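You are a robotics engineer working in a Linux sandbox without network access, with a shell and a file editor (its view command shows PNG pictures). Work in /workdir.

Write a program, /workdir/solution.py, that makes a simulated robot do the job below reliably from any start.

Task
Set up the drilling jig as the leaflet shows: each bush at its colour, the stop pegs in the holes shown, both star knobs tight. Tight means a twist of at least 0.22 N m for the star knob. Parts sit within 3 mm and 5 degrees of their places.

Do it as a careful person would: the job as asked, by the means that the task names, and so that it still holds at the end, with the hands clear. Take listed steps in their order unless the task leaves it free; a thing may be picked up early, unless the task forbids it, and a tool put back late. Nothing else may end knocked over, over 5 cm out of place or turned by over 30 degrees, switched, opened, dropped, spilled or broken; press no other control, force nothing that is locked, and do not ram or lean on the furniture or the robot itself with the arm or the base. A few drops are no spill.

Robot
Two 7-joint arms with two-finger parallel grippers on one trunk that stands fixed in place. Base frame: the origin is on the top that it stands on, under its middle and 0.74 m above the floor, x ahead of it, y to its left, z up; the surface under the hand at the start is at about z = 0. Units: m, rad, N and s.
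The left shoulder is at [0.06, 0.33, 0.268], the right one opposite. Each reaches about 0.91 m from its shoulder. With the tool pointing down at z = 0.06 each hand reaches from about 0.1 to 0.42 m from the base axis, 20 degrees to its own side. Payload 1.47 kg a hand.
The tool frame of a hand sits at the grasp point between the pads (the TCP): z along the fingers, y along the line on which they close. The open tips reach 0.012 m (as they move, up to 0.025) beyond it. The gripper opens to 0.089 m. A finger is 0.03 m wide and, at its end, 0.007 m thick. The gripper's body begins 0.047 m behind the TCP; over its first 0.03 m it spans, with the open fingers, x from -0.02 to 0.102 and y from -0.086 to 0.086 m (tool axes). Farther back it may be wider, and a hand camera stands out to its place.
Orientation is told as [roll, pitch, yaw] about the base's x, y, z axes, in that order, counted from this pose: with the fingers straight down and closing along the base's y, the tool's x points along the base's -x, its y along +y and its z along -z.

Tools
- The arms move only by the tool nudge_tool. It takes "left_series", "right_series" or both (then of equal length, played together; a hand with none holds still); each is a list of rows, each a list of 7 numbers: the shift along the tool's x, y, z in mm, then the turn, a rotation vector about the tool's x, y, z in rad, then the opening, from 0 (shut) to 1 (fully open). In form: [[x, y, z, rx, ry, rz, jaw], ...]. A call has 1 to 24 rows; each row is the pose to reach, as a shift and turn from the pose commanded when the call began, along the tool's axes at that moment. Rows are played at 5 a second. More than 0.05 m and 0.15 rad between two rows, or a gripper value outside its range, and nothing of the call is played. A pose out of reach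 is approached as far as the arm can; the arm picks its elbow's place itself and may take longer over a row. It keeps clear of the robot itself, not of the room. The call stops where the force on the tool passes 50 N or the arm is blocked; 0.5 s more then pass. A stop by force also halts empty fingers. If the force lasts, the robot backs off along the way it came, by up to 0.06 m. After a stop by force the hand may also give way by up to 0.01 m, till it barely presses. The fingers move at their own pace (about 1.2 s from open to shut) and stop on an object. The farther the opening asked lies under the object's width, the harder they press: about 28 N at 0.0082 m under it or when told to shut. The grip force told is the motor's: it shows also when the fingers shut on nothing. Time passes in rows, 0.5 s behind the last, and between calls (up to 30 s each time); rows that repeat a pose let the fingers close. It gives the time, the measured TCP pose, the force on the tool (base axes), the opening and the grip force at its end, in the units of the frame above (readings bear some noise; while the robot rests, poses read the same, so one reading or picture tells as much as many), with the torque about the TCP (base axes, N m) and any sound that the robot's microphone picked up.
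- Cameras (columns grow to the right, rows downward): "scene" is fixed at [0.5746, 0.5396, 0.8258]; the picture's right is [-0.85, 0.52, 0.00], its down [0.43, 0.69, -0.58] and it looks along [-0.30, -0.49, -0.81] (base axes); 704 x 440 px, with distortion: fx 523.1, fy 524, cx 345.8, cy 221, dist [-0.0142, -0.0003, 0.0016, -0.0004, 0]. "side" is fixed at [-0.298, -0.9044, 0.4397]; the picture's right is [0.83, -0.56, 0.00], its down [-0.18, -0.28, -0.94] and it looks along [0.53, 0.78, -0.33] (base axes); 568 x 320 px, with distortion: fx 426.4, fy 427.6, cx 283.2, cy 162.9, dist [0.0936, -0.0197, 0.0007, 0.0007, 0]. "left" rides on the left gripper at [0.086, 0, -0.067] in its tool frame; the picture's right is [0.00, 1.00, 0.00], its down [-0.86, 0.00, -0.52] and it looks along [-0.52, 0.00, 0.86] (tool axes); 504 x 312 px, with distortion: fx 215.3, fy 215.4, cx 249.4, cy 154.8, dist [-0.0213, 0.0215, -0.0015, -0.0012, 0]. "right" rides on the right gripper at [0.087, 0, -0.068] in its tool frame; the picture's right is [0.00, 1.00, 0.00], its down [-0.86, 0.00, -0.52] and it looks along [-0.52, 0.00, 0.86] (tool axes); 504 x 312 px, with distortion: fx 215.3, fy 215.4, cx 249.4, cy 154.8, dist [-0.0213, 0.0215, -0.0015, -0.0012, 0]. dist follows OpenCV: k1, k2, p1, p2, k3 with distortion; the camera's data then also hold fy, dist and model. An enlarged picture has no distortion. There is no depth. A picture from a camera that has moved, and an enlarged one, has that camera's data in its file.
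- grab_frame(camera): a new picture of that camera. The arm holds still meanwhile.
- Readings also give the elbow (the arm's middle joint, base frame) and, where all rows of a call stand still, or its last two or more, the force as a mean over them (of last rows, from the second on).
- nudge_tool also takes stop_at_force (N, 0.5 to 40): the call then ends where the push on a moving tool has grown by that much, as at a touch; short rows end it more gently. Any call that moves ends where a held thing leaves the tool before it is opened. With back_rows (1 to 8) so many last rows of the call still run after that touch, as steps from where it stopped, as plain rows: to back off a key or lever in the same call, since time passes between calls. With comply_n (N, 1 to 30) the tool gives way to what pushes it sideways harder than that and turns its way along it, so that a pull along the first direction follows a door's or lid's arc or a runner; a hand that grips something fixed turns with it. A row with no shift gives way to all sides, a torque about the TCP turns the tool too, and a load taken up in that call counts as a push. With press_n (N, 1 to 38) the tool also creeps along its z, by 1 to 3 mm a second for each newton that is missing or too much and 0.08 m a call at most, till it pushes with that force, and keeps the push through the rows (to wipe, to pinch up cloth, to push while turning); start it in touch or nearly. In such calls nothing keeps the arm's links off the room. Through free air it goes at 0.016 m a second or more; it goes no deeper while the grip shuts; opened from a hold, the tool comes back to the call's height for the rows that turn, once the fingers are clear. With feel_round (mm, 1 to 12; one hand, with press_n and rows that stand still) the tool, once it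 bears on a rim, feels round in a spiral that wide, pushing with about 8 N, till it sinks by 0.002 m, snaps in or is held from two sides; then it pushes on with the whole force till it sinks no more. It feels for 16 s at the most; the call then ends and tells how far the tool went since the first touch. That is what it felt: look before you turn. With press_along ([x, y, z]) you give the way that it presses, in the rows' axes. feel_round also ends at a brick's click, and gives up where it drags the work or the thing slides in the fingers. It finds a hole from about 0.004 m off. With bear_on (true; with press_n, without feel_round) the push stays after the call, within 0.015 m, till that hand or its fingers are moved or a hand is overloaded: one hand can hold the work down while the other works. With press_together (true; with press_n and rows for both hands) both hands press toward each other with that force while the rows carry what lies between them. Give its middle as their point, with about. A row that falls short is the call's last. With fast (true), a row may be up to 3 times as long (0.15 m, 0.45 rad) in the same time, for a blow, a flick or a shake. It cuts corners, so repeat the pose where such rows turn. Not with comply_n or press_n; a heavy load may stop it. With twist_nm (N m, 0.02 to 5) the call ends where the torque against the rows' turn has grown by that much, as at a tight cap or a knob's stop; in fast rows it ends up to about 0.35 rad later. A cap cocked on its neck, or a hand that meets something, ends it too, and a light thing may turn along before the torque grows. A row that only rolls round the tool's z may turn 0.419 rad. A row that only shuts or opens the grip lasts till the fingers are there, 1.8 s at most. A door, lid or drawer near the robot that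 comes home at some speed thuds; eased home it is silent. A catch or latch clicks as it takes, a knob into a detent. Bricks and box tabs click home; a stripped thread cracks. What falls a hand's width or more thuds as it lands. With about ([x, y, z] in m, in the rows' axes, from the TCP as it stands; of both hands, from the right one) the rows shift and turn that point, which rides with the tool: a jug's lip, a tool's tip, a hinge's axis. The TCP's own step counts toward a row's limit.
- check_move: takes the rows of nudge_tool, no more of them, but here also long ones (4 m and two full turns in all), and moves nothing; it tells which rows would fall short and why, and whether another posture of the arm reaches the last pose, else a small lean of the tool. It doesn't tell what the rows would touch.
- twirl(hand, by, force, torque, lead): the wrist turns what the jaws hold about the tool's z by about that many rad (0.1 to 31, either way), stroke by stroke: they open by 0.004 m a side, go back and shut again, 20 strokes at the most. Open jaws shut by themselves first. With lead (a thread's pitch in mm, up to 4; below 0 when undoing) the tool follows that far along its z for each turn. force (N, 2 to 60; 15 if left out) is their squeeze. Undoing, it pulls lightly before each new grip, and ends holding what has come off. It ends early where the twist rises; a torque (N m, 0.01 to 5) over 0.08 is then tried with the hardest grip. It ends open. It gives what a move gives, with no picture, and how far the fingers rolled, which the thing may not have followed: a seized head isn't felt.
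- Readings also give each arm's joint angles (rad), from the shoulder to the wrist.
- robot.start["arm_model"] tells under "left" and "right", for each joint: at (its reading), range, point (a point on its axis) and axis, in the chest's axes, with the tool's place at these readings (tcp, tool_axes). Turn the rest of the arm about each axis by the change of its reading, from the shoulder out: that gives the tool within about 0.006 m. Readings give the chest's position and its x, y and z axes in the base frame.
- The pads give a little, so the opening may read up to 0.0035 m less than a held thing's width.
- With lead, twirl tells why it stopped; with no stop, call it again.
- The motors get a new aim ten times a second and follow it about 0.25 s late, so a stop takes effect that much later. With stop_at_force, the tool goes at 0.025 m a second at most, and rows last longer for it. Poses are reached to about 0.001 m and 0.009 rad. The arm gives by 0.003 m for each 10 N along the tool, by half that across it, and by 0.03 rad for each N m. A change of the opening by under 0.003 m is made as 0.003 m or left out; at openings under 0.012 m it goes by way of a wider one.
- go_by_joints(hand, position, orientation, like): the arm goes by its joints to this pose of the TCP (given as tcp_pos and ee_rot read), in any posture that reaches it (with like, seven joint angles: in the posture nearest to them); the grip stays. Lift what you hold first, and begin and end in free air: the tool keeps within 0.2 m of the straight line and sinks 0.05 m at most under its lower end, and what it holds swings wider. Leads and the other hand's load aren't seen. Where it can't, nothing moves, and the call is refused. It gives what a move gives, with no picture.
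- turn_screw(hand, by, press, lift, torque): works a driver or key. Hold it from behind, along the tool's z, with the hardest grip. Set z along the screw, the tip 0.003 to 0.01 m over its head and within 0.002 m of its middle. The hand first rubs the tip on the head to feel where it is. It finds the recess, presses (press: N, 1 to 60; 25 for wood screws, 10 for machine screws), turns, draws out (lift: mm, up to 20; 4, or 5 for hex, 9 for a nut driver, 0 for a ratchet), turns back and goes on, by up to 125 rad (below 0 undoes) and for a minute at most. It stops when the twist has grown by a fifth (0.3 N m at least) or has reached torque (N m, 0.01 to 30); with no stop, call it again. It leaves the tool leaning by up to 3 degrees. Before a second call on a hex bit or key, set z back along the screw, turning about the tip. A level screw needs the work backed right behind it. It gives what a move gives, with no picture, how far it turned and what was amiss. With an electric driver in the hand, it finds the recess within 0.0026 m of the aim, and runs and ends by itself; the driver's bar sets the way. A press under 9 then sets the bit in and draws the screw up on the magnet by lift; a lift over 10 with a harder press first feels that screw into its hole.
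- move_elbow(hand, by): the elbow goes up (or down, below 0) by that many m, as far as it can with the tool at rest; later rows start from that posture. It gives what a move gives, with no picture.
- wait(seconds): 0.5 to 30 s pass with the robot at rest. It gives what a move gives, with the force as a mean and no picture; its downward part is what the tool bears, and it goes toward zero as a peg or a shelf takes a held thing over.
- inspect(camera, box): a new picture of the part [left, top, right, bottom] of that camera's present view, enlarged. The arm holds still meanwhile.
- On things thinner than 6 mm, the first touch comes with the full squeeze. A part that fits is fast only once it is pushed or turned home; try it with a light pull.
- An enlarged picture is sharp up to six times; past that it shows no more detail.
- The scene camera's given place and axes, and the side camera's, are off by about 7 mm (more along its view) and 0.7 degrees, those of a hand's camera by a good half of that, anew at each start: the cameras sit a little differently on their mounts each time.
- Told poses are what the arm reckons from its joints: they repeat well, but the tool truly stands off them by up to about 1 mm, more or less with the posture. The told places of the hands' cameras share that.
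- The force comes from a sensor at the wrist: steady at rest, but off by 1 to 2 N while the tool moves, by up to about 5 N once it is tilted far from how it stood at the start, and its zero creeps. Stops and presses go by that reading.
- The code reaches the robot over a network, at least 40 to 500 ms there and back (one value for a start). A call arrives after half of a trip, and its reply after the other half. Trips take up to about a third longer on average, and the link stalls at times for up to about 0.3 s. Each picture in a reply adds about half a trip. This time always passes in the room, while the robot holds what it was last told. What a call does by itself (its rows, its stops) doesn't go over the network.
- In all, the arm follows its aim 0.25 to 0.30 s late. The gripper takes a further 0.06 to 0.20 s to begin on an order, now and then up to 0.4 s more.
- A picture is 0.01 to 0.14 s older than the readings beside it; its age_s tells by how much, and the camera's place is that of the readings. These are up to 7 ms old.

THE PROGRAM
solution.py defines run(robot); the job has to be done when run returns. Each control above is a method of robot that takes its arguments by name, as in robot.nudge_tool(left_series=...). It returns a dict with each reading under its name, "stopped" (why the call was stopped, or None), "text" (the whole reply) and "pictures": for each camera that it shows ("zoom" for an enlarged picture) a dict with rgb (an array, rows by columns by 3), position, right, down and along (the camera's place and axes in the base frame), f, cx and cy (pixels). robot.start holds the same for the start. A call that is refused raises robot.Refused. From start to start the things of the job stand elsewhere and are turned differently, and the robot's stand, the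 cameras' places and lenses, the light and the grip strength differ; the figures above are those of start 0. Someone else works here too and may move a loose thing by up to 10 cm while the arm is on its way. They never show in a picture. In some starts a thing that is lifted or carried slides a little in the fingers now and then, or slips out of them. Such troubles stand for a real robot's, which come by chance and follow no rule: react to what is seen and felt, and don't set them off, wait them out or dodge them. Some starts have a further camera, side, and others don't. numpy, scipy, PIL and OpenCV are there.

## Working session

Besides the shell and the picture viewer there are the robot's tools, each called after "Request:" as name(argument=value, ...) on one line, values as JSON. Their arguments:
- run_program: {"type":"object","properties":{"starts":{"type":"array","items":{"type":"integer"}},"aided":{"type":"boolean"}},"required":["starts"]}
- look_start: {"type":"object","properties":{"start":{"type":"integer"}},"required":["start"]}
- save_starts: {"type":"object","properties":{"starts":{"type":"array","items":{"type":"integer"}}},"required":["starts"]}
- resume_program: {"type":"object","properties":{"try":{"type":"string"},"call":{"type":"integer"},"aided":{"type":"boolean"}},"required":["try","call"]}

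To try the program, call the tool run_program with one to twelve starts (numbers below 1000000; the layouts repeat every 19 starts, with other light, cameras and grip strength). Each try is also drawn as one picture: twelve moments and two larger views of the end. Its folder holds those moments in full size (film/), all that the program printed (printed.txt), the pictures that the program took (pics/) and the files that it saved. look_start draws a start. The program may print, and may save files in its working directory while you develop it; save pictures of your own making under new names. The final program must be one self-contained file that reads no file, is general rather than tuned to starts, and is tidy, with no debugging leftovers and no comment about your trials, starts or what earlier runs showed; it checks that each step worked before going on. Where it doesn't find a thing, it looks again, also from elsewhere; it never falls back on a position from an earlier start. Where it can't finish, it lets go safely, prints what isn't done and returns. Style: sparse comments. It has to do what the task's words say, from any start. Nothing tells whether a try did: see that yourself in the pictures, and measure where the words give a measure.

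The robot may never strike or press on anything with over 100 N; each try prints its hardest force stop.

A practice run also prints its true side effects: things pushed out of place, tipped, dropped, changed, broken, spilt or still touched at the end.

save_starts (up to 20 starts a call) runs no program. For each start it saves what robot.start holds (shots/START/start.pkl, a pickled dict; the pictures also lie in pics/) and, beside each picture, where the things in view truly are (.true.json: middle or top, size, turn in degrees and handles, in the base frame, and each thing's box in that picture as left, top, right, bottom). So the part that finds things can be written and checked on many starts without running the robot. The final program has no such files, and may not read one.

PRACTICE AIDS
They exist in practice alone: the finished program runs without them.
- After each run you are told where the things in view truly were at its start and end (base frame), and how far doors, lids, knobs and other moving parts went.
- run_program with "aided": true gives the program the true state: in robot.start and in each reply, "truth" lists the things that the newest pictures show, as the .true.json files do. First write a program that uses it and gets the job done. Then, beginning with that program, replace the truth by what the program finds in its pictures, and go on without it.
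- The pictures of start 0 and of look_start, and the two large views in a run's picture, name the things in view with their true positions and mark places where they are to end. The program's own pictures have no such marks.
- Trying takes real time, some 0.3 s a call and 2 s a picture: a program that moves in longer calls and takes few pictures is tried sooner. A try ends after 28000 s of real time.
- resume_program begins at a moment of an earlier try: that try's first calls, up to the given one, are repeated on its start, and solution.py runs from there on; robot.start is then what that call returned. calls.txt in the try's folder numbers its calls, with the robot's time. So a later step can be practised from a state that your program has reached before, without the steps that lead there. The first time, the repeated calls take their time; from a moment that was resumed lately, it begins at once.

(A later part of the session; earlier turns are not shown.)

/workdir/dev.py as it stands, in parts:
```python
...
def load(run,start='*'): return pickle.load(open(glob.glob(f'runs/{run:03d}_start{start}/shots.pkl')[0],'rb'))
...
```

View /workdir/tmp/a.png

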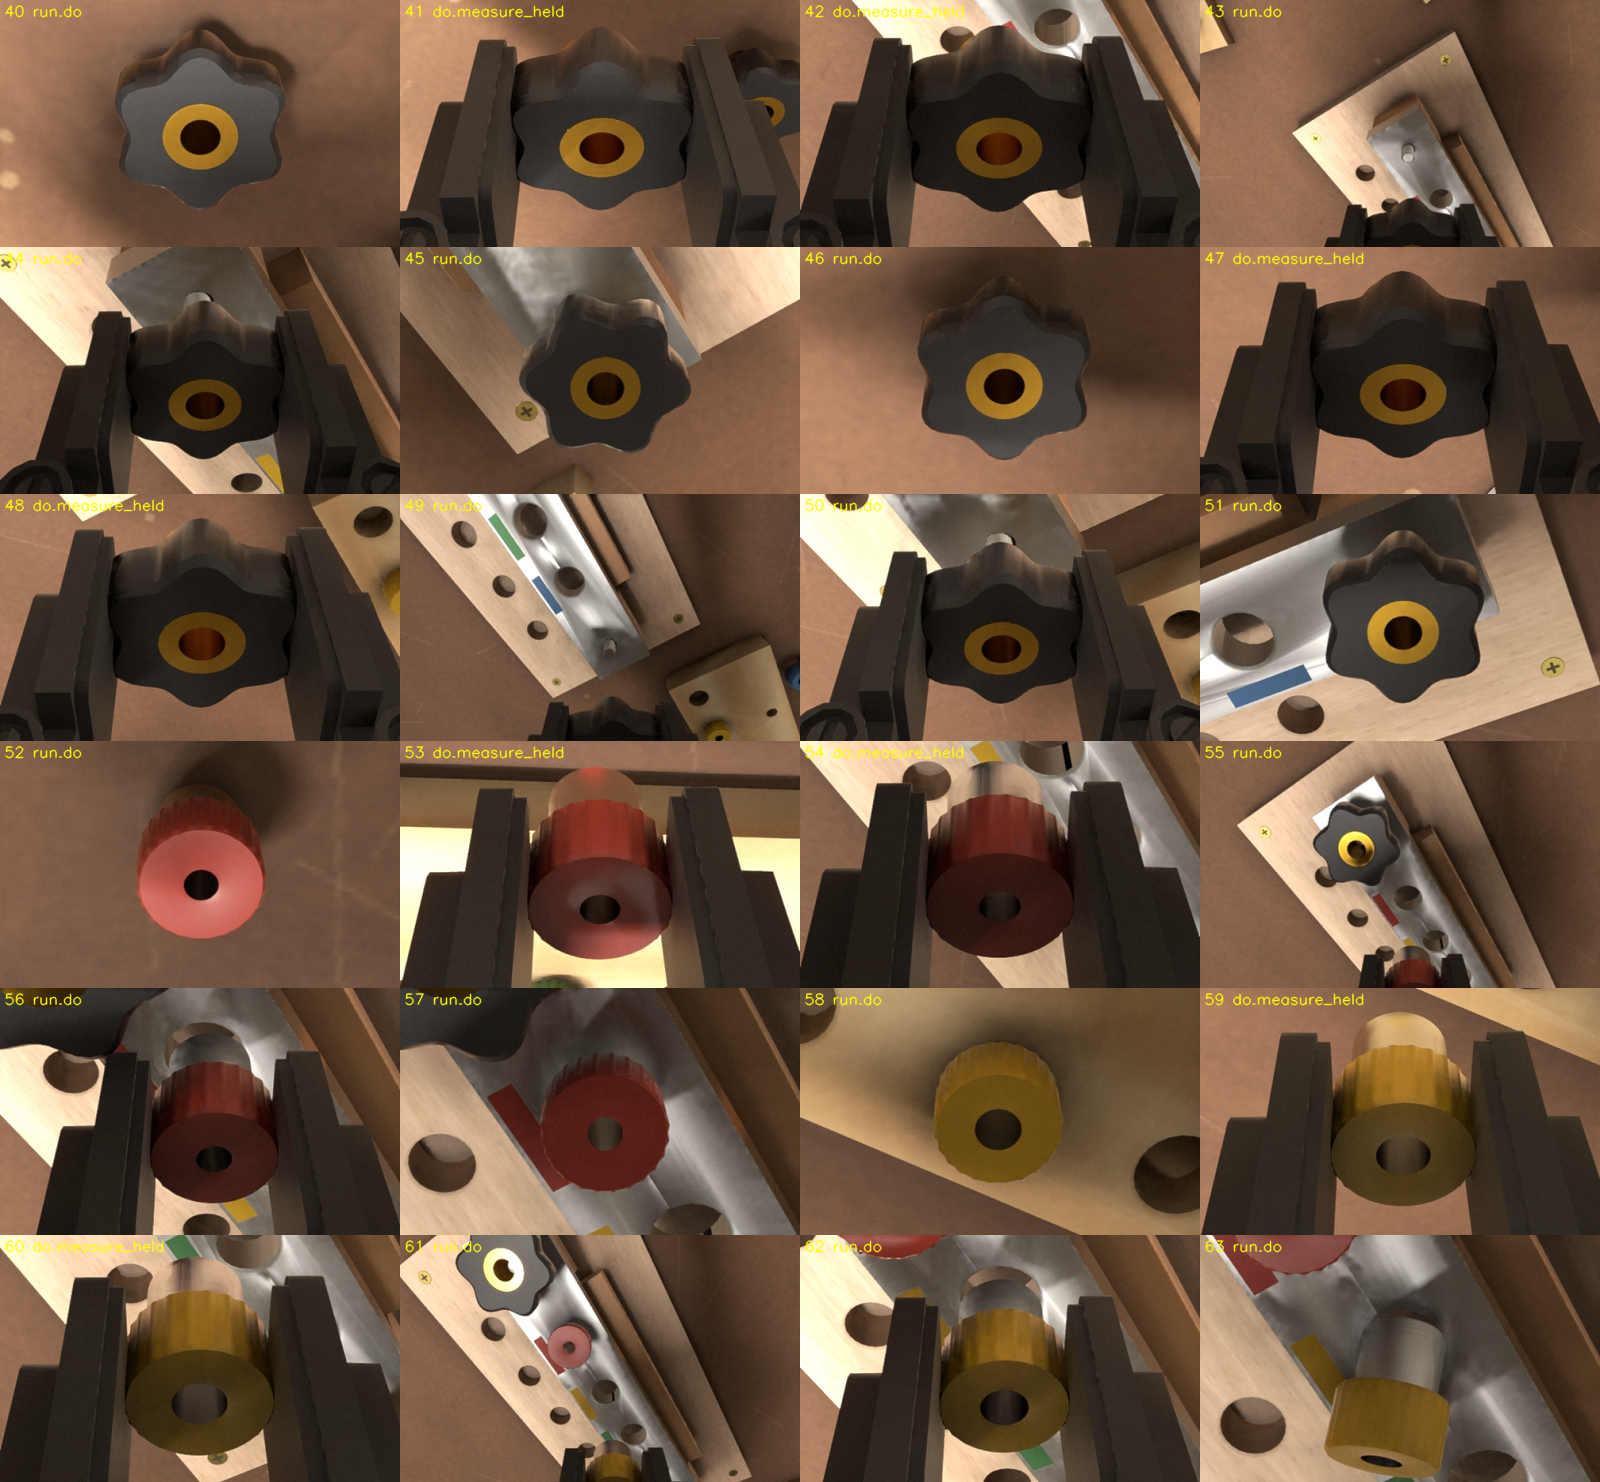

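```bash
cd /workdir
python3 - <<'E'
import pickle
S=pickle.load(open('/workdir/runs/009_start4/shots.pkl','rb'))
for i in (34,57,63,69,75,81,87):
    print(i,S[i]['tag'],[(t['name'],t['centre'],t.get('size'),t.get('yaw')) for t in S[i]['truth']][:6])
print(S[34]['truth'][0])
st=pickle.load(open('/workdir/shots/4/start.pkl','rb'))
print(st['arm_model']['left']['range'])
E
ls runs/009_start4; cat runs/009_start4/printed.txt | head; grep -n "nudge_tool" runs/009_start4/log.txt | sed -n '1,400p' | awk '/gap 2[12]\./' | cut -c1-140 | head -30
```

```text
34 run.do [('pinned fence', [0.387, 0.05, 0.024], [0.15, 0.018, 0.037], 90.0), ('red drill bush', [0.514, -0.281, 0.013], [0.022, 0.022, 0.026], 153.0), ('yellow drill bush', [0.398, -0.196, 0.022], [0.022, 0.022, 0.026], 117.0), ('green drill bush', [0.398, -0.275, 0.022], [0.022, 0.022, 0.026], -90.0), ('blue drill bush', [0.482, -0.178, 0.013], [0.022, 0.022, 0.026], 72.0), ('guide bar', [0.437, 0.304, 0.027], [0.24, 0.038, 0.014], -84.0)]
57 run.do [('pinned fence', [0.387, 0.05, 0.024], [0.15, 0.018, 0.037], 90.0), ('red drill bush', [0.366, 0.106, 0.068], [0.022, 0.022, 0.026], -150.0), ('yellow drill bush', [0.398, -0.196, 0.022], [0.022, 0.022, 0.026], 117.0), ('green drill bush', [0.398, -0.275, 0.022], [0.022, 0.022, 0.026], -90.0), ('blue drill bush', [0.482, -0.178, 0.013], [0.022, 0.022, 0.026], 72.0), ('guide bar', [0.365, 0.05, 0.055], [0.24, 0.038, 0.014], -90.0)]
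63 run.do [('pinned fence', [0.387, 0.05, 0.024], [0.15, 0.018, 0.037], 90.0), ('red drill bush', [0.366, 0.106, 0.068], [0.022, 0.022, 0.026], -151.0), ('yellow drill bush', [0.361, 0.064, 0.069], [0.022, 0.022, 0.026], 157.0), ('green drill bush', [0.398, -0.275, 0.022], [0.022, 0.022, 0.026], -90.0), ('blue drill bush', [0.482, -0.178, 0.013], [0.022, 0.022, 0.026], 72.0), ('guide bar', [0.365, 0.051, 0.055], [0.24, 0.038, 0.014], -90.0)]
69 run.do [('pinned fence', [0.387, 0.05, 0.024], [0.15, 0.018, 0.037], 90.0), ('red drill bush', [0.366, 0.106, 0.068], [0.022, 0.022, 0.026], -151.0), ('yellow drill bush', [0.361, 0.064, 0.069], [0.022, 0.022, 0.026], 157.0), ('green drill bush', [0.363, 0.027, 0.069], [0.022, 0.022, 0.026], -31.0), ('blue drill bush', [0.482, -0.178, 0.013], [0.022, 0.022, 0.026], 72.0), ('guide bar', [0.365, 0.051, 0.055], [0.24, 0.038, 0.014], -90.0)]
75 run.do [('pinned fence', [0.387, 0.05, 0.024], [0.15, 0.018, 0.037], 90.0), ('red drill bush', [0.366, 0.105, 0.068], [0.022, 0.022, 0.026], -151.0), ('yellow drill bush', [0.361, 0.064, 0.069], [0.022, 0.022, 0.026], 157.0), ('green drill bush', [0.363, 0.027, 0.069], [0.022, 0.022, 0.026], -35.0), ('blue drill bush', [0.366, -0.003, 0.071], [0.022, 0.022, 0.026], 150.0), ('guide bar', [0.365, 0.05, 0.055], [0.24, 0.038, 0.014], -90.0)]
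81 run.do [('pinned fence', [0.387, 0.05, 0.024], [0.15, 0.018, 0.037], 90.0), ('red drill bush', [0.366, 0.105, 0.068], [0.022, 0.022, 0.026], -151.0), ('yellow drill bush', [0.361, 0.064, 0.069], [0.022, 0.022, 0.026], 157.0), ('green drill bush', [0.363, 0.027, 0.069], [0.022, 0.022, 0.026], -35.0), ('blue drill bush', [0.366, -0.003, 0.071], [0.022, 0.022, 0.026], 150.0), ('guide bar', [0.365, 0.05, 0.055], [0.24, 0.038, 0.014], -90.0)]
87 run.do [('pinned fence', [0.387, 0.05, 0.024], [0.15, 0.018, 0.037], 90.0), ('red drill bush', [0.366, 0.105, 0.068], [0.022, 0.022, 0.026], -151.0), ('yellow drill bush', [0.361, 0.064, 0.069], [0.022, 0.022, 0.026], 157.0), ('green drill bush', [0.363, 0.027, 0.069], [0.022, 0.022, 0.026], -35.0), ('blue drill bush', [0.366, -0.003, 0.071], [0.022, 0.022, 0.026], 150.0), ('guide bar', [0.365, 0.05, 0.055], [0.24, 0.038, 0.014], -90.0)]
{'name': 'pinned fence', 'centre': [0.387, 0.05, 0.024], 'size': [0.15, 0.018, 0.037], 'yaw': 90.0, 'tilt': 0, 'foot_top_z': [0.005, 0.042]}
[[-3.05433, 3.05433], [-2.02458, 2.05949], [-3.05433, 3.05433], [-0.05236, 3.15905], [-3.05433, 3.05433], [-1.65806, 3.10669], [-3.05433, 3.05433]]
calls.txt
film
film.png
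log.txt
pics
printed.txt
shots.pkl
solution.py
422:   #298 r nudge_tool 1.4s t=646.6 2  p [ 513.2 -280.3   39.5] F [-0.4 -0.4 -1.2] gap 22.1 q [ 0.13  0.28 -0.02  2.29  0.01  0.57  0.05] 
423:   #299 r nudge_tool 1.7s t=648.0 4  p [ 513.  -280.8  109.5] F [-0.5 -0.8 -2.1] gap 22.1 q [ 0.13  0.13 -0.02  2.26  0.    0.77  0.05] 
426:   #302 r nudge_tool 1.2s t=649.9 3  p [ 511.9 -280.8  219.6] F [-0.5 -0.8 -2.1] gap 22.1 q [ 0.13 -0.03 -0.02  2.1  -0.    1.08  0.06] 
428:   #304 r nudge_tool 1.4s t=653.0 2  p [367.2 104.  163.9] F [-0.4 -0.4 -2. ] gap 22.1 q [ 0.91  0.26  0.04  1.9  -0.01  0.97 -0.08] sto
434:   #307 r nudge_tool 1.2s t=654.9 2  p [367.8 105.7 106.9] F [-0.3 -0.5 -2.4] gap 22.1 q [ 0.9   0.35  0.05  1.95 -0.02  0.83 -0.09] sto
435:   #308 r nudge_tool 0.8s t=655.7 1  p [367.9 105.5 108. ] F [-0.3 -0.5 -2.1] gap 22.1 q [ 0.91  0.35  0.05  1.95 -0.02  0.84 -0.08] sto
436:   #309 r nudge_tool 0.9s t=656.6 1  p [367.8 105.5 107.9] F [-0.5 -0.5 -2.2] gap 22.1 q [ 0.91  0.35  0.05  1.95 -0.02  0.84 -0.08] sto
437:   #310 r nudge_tool 0.9s t=657.5 1  p [368.3 106.8 107.6] F [-0.5 -0.6 -1.8] gap 22.1 q [ 0.91  0.36  0.05  1.94 -0.03  0.85 -0.08] sto
438:   #311 r nudge_tool 1.0s t=658.5 1  p [367.9 105.3 107.4] F [-0.6  0.  -2.1] gap 22.1 q [ 0.91  0.35  0.05  1.95 -0.02  0.83 -0.08] sto
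440:   #313 r nudge_tool 3.5s t=660.2 4 {'stop_at_force': 8} p [368.5 105.8 101.3] F [-0.5 -0.5 -1.6] gap 22.1 q [ 0.9   0.36  0.05  1.96 -0
442:   #314 r nudge_tool 1.9s t=661.1 1  p [367.9 105.3 107.4] F [-0.3 -0.1 -2. ] gap 22.1 q [ 0.9   0.35  0.06  1.96 -0.02  0.83 -0.08] sto
443:   #315 r nudge_tool 0.9s t=662.0 1  p [367.8 106.3 108.8] F [-0.4 -0.4 -1.9] gap 22.1 q [ 0.9   0.35  0.06  1.95 -0.02  0.83 -0.08] sto
444:   #316 r nudge_tool 0.8s t=662.9 1  p [366.6 105.1 107.4] F [-0.2 -0.5 -2. ] gap 22.1 q [ 0.91  0.35  0.05  1.95 -0.03  0.84 -0.08] sto
445:   #317 r nudge_tool 0.8s t=663.9 1  p [366.3 106.3 107.2] F [-0.4 -0.2 -1.9] gap 22.1 q [ 0.9   0.35  0.06  1.96 -0.02  0.83 -0.08] sto
446:   #318 r nudge_tool 0.9s t=664.8 1  p [368.1 105.4 108. ] F [-0.3 -0.4 -2.1] gap 22.1 q [ 0.9   0.35  0.06  1.96 -0.02  0.83 -0.08] sto
447:   #319 r nudge_tool 0.9s t=665.6 1  p [366.7 105.6 107.8] F [-0.5 -0.2 -2. ] gap 22.1 q [ 0.91  0.35  0.05  1.95 -0.03  0.84 -0.08] sto
448:   #320 r nudge_tool 3.2s t=667.0 4 {'stop_at_force': 8} p [366.5 105.2 100.7] F [-1.  -0.9 -1.7] gap 22.1 q [ 0.9   0.36  0.06  1.95 -0
450:   #321 r nudge_tool 2.9s t=668.1 1  p [367.3 105.7 107.9] F [-0.3 -0.3 -2. ] gap 22.1 q [ 0.9   0.35  0.06  1.95 -0.02  0.85 -0.08] sto
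451:   #322 r nudge_tool 1.0s t=669.1 1  p [365.7 105.5 108.2] F [-0.5 -0.2 -2. ] gap 22.1 q [ 0.9   0.34  0.06  1.96 -0.02  0.83 -0.08] sto
452:   #323 r nudge_tool 0.9s t=670.0 1  p [366.9 106.2 107.7] F [-0.2 -0.1 -2.3] gap 22.1 q [ 0.9   0.35  0.06  1.95 -0.03  0.84 -0.08] sto
453:   #324 r nudge_tool 0.8s t=670.9 1  p [366.4 105.7 107.3] F [-0.7 -0.2 -1.8] gap 22.1 q [ 0.9   0.35  0.06  1.95 -0.01  0.84 -0.08] sto
454:   #325 r nudge_tool 0.8s t=671.8 1  p [365.9 105.5 108.1] F [-0.4 -0.4 -2.3] gap 22.1 q [ 0.91  0.35  0.06  1.96 -0.03  0.84 -0.07] sto
455:   #326 r nudge_tool 0.9s t=672.8 1  p [367.  105.4 107.8] F [-0.4 -0.1 -2.2] gap 22.1 q [ 0.9   0.35  0.06  1.96 -0.02  0.83 -0.08] sto
456:   #327 r nudge_tool 2.9s t=674.1 4 {'stop_at_force': 8} p [366.9 105.5 101. ] F [-0.7 -0.5 -1.1] gap 22.1 q [ 0.9   0.36  0.06  1.96 -0
458:   #328 r nudge_tool 2.0s t=675.0 1  p [366.5 106.  107.5] F [-0.3 -0.3 -1.9] gap 22.1 q [ 0.9   0.35  0.06  1.96 -0.02  0.83 -0.08] sto
459:   #329 r nudge_tool 0.8s t=675.9 1  p [366.  105.8 108.6] F [-0.4 -0.4 -2.2] gap 22.1 q [ 0.9   0.35  0.06  1.95 -0.02  0.85 -0.08] sto
460:   #330 r nudge_tool 0.7s t=676.8 1  p [365.8 105.8 107.4] F [-0.4 -0.3 -2.2] gap 22.1 q [ 0.9   0.35  0.06  1.96 -0.03  0.83 -0.07] sto
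461:   #331 r nudge_tool 0.8s t=677.7 1  p [365.8 105.4 108.2] F [-0.4 -0.4 -2.2] gap 22.1 q [ 0.9   0.34  0.06  1.96 -0.02  0.83 -0.07] sto
462:   #332 r nudge_tool 0.7s t=678.6 1  p [365.4 106.6 108.3] F [ 0.  -0.6 -2. ] gap 22.1 q [ 0.9   0.35  0.06  1.95 -0.03  0.84 -0.07] sto
463:   #333 r nudge_tool 0.8s t=679.5 1  p [365.5 105.1 107.5] F [-0.2 -0.4 -1.9] gap 22.1 q [ 0.9   0.35  0.06  1.96 -0.03  0.83 -0.07] sto
```

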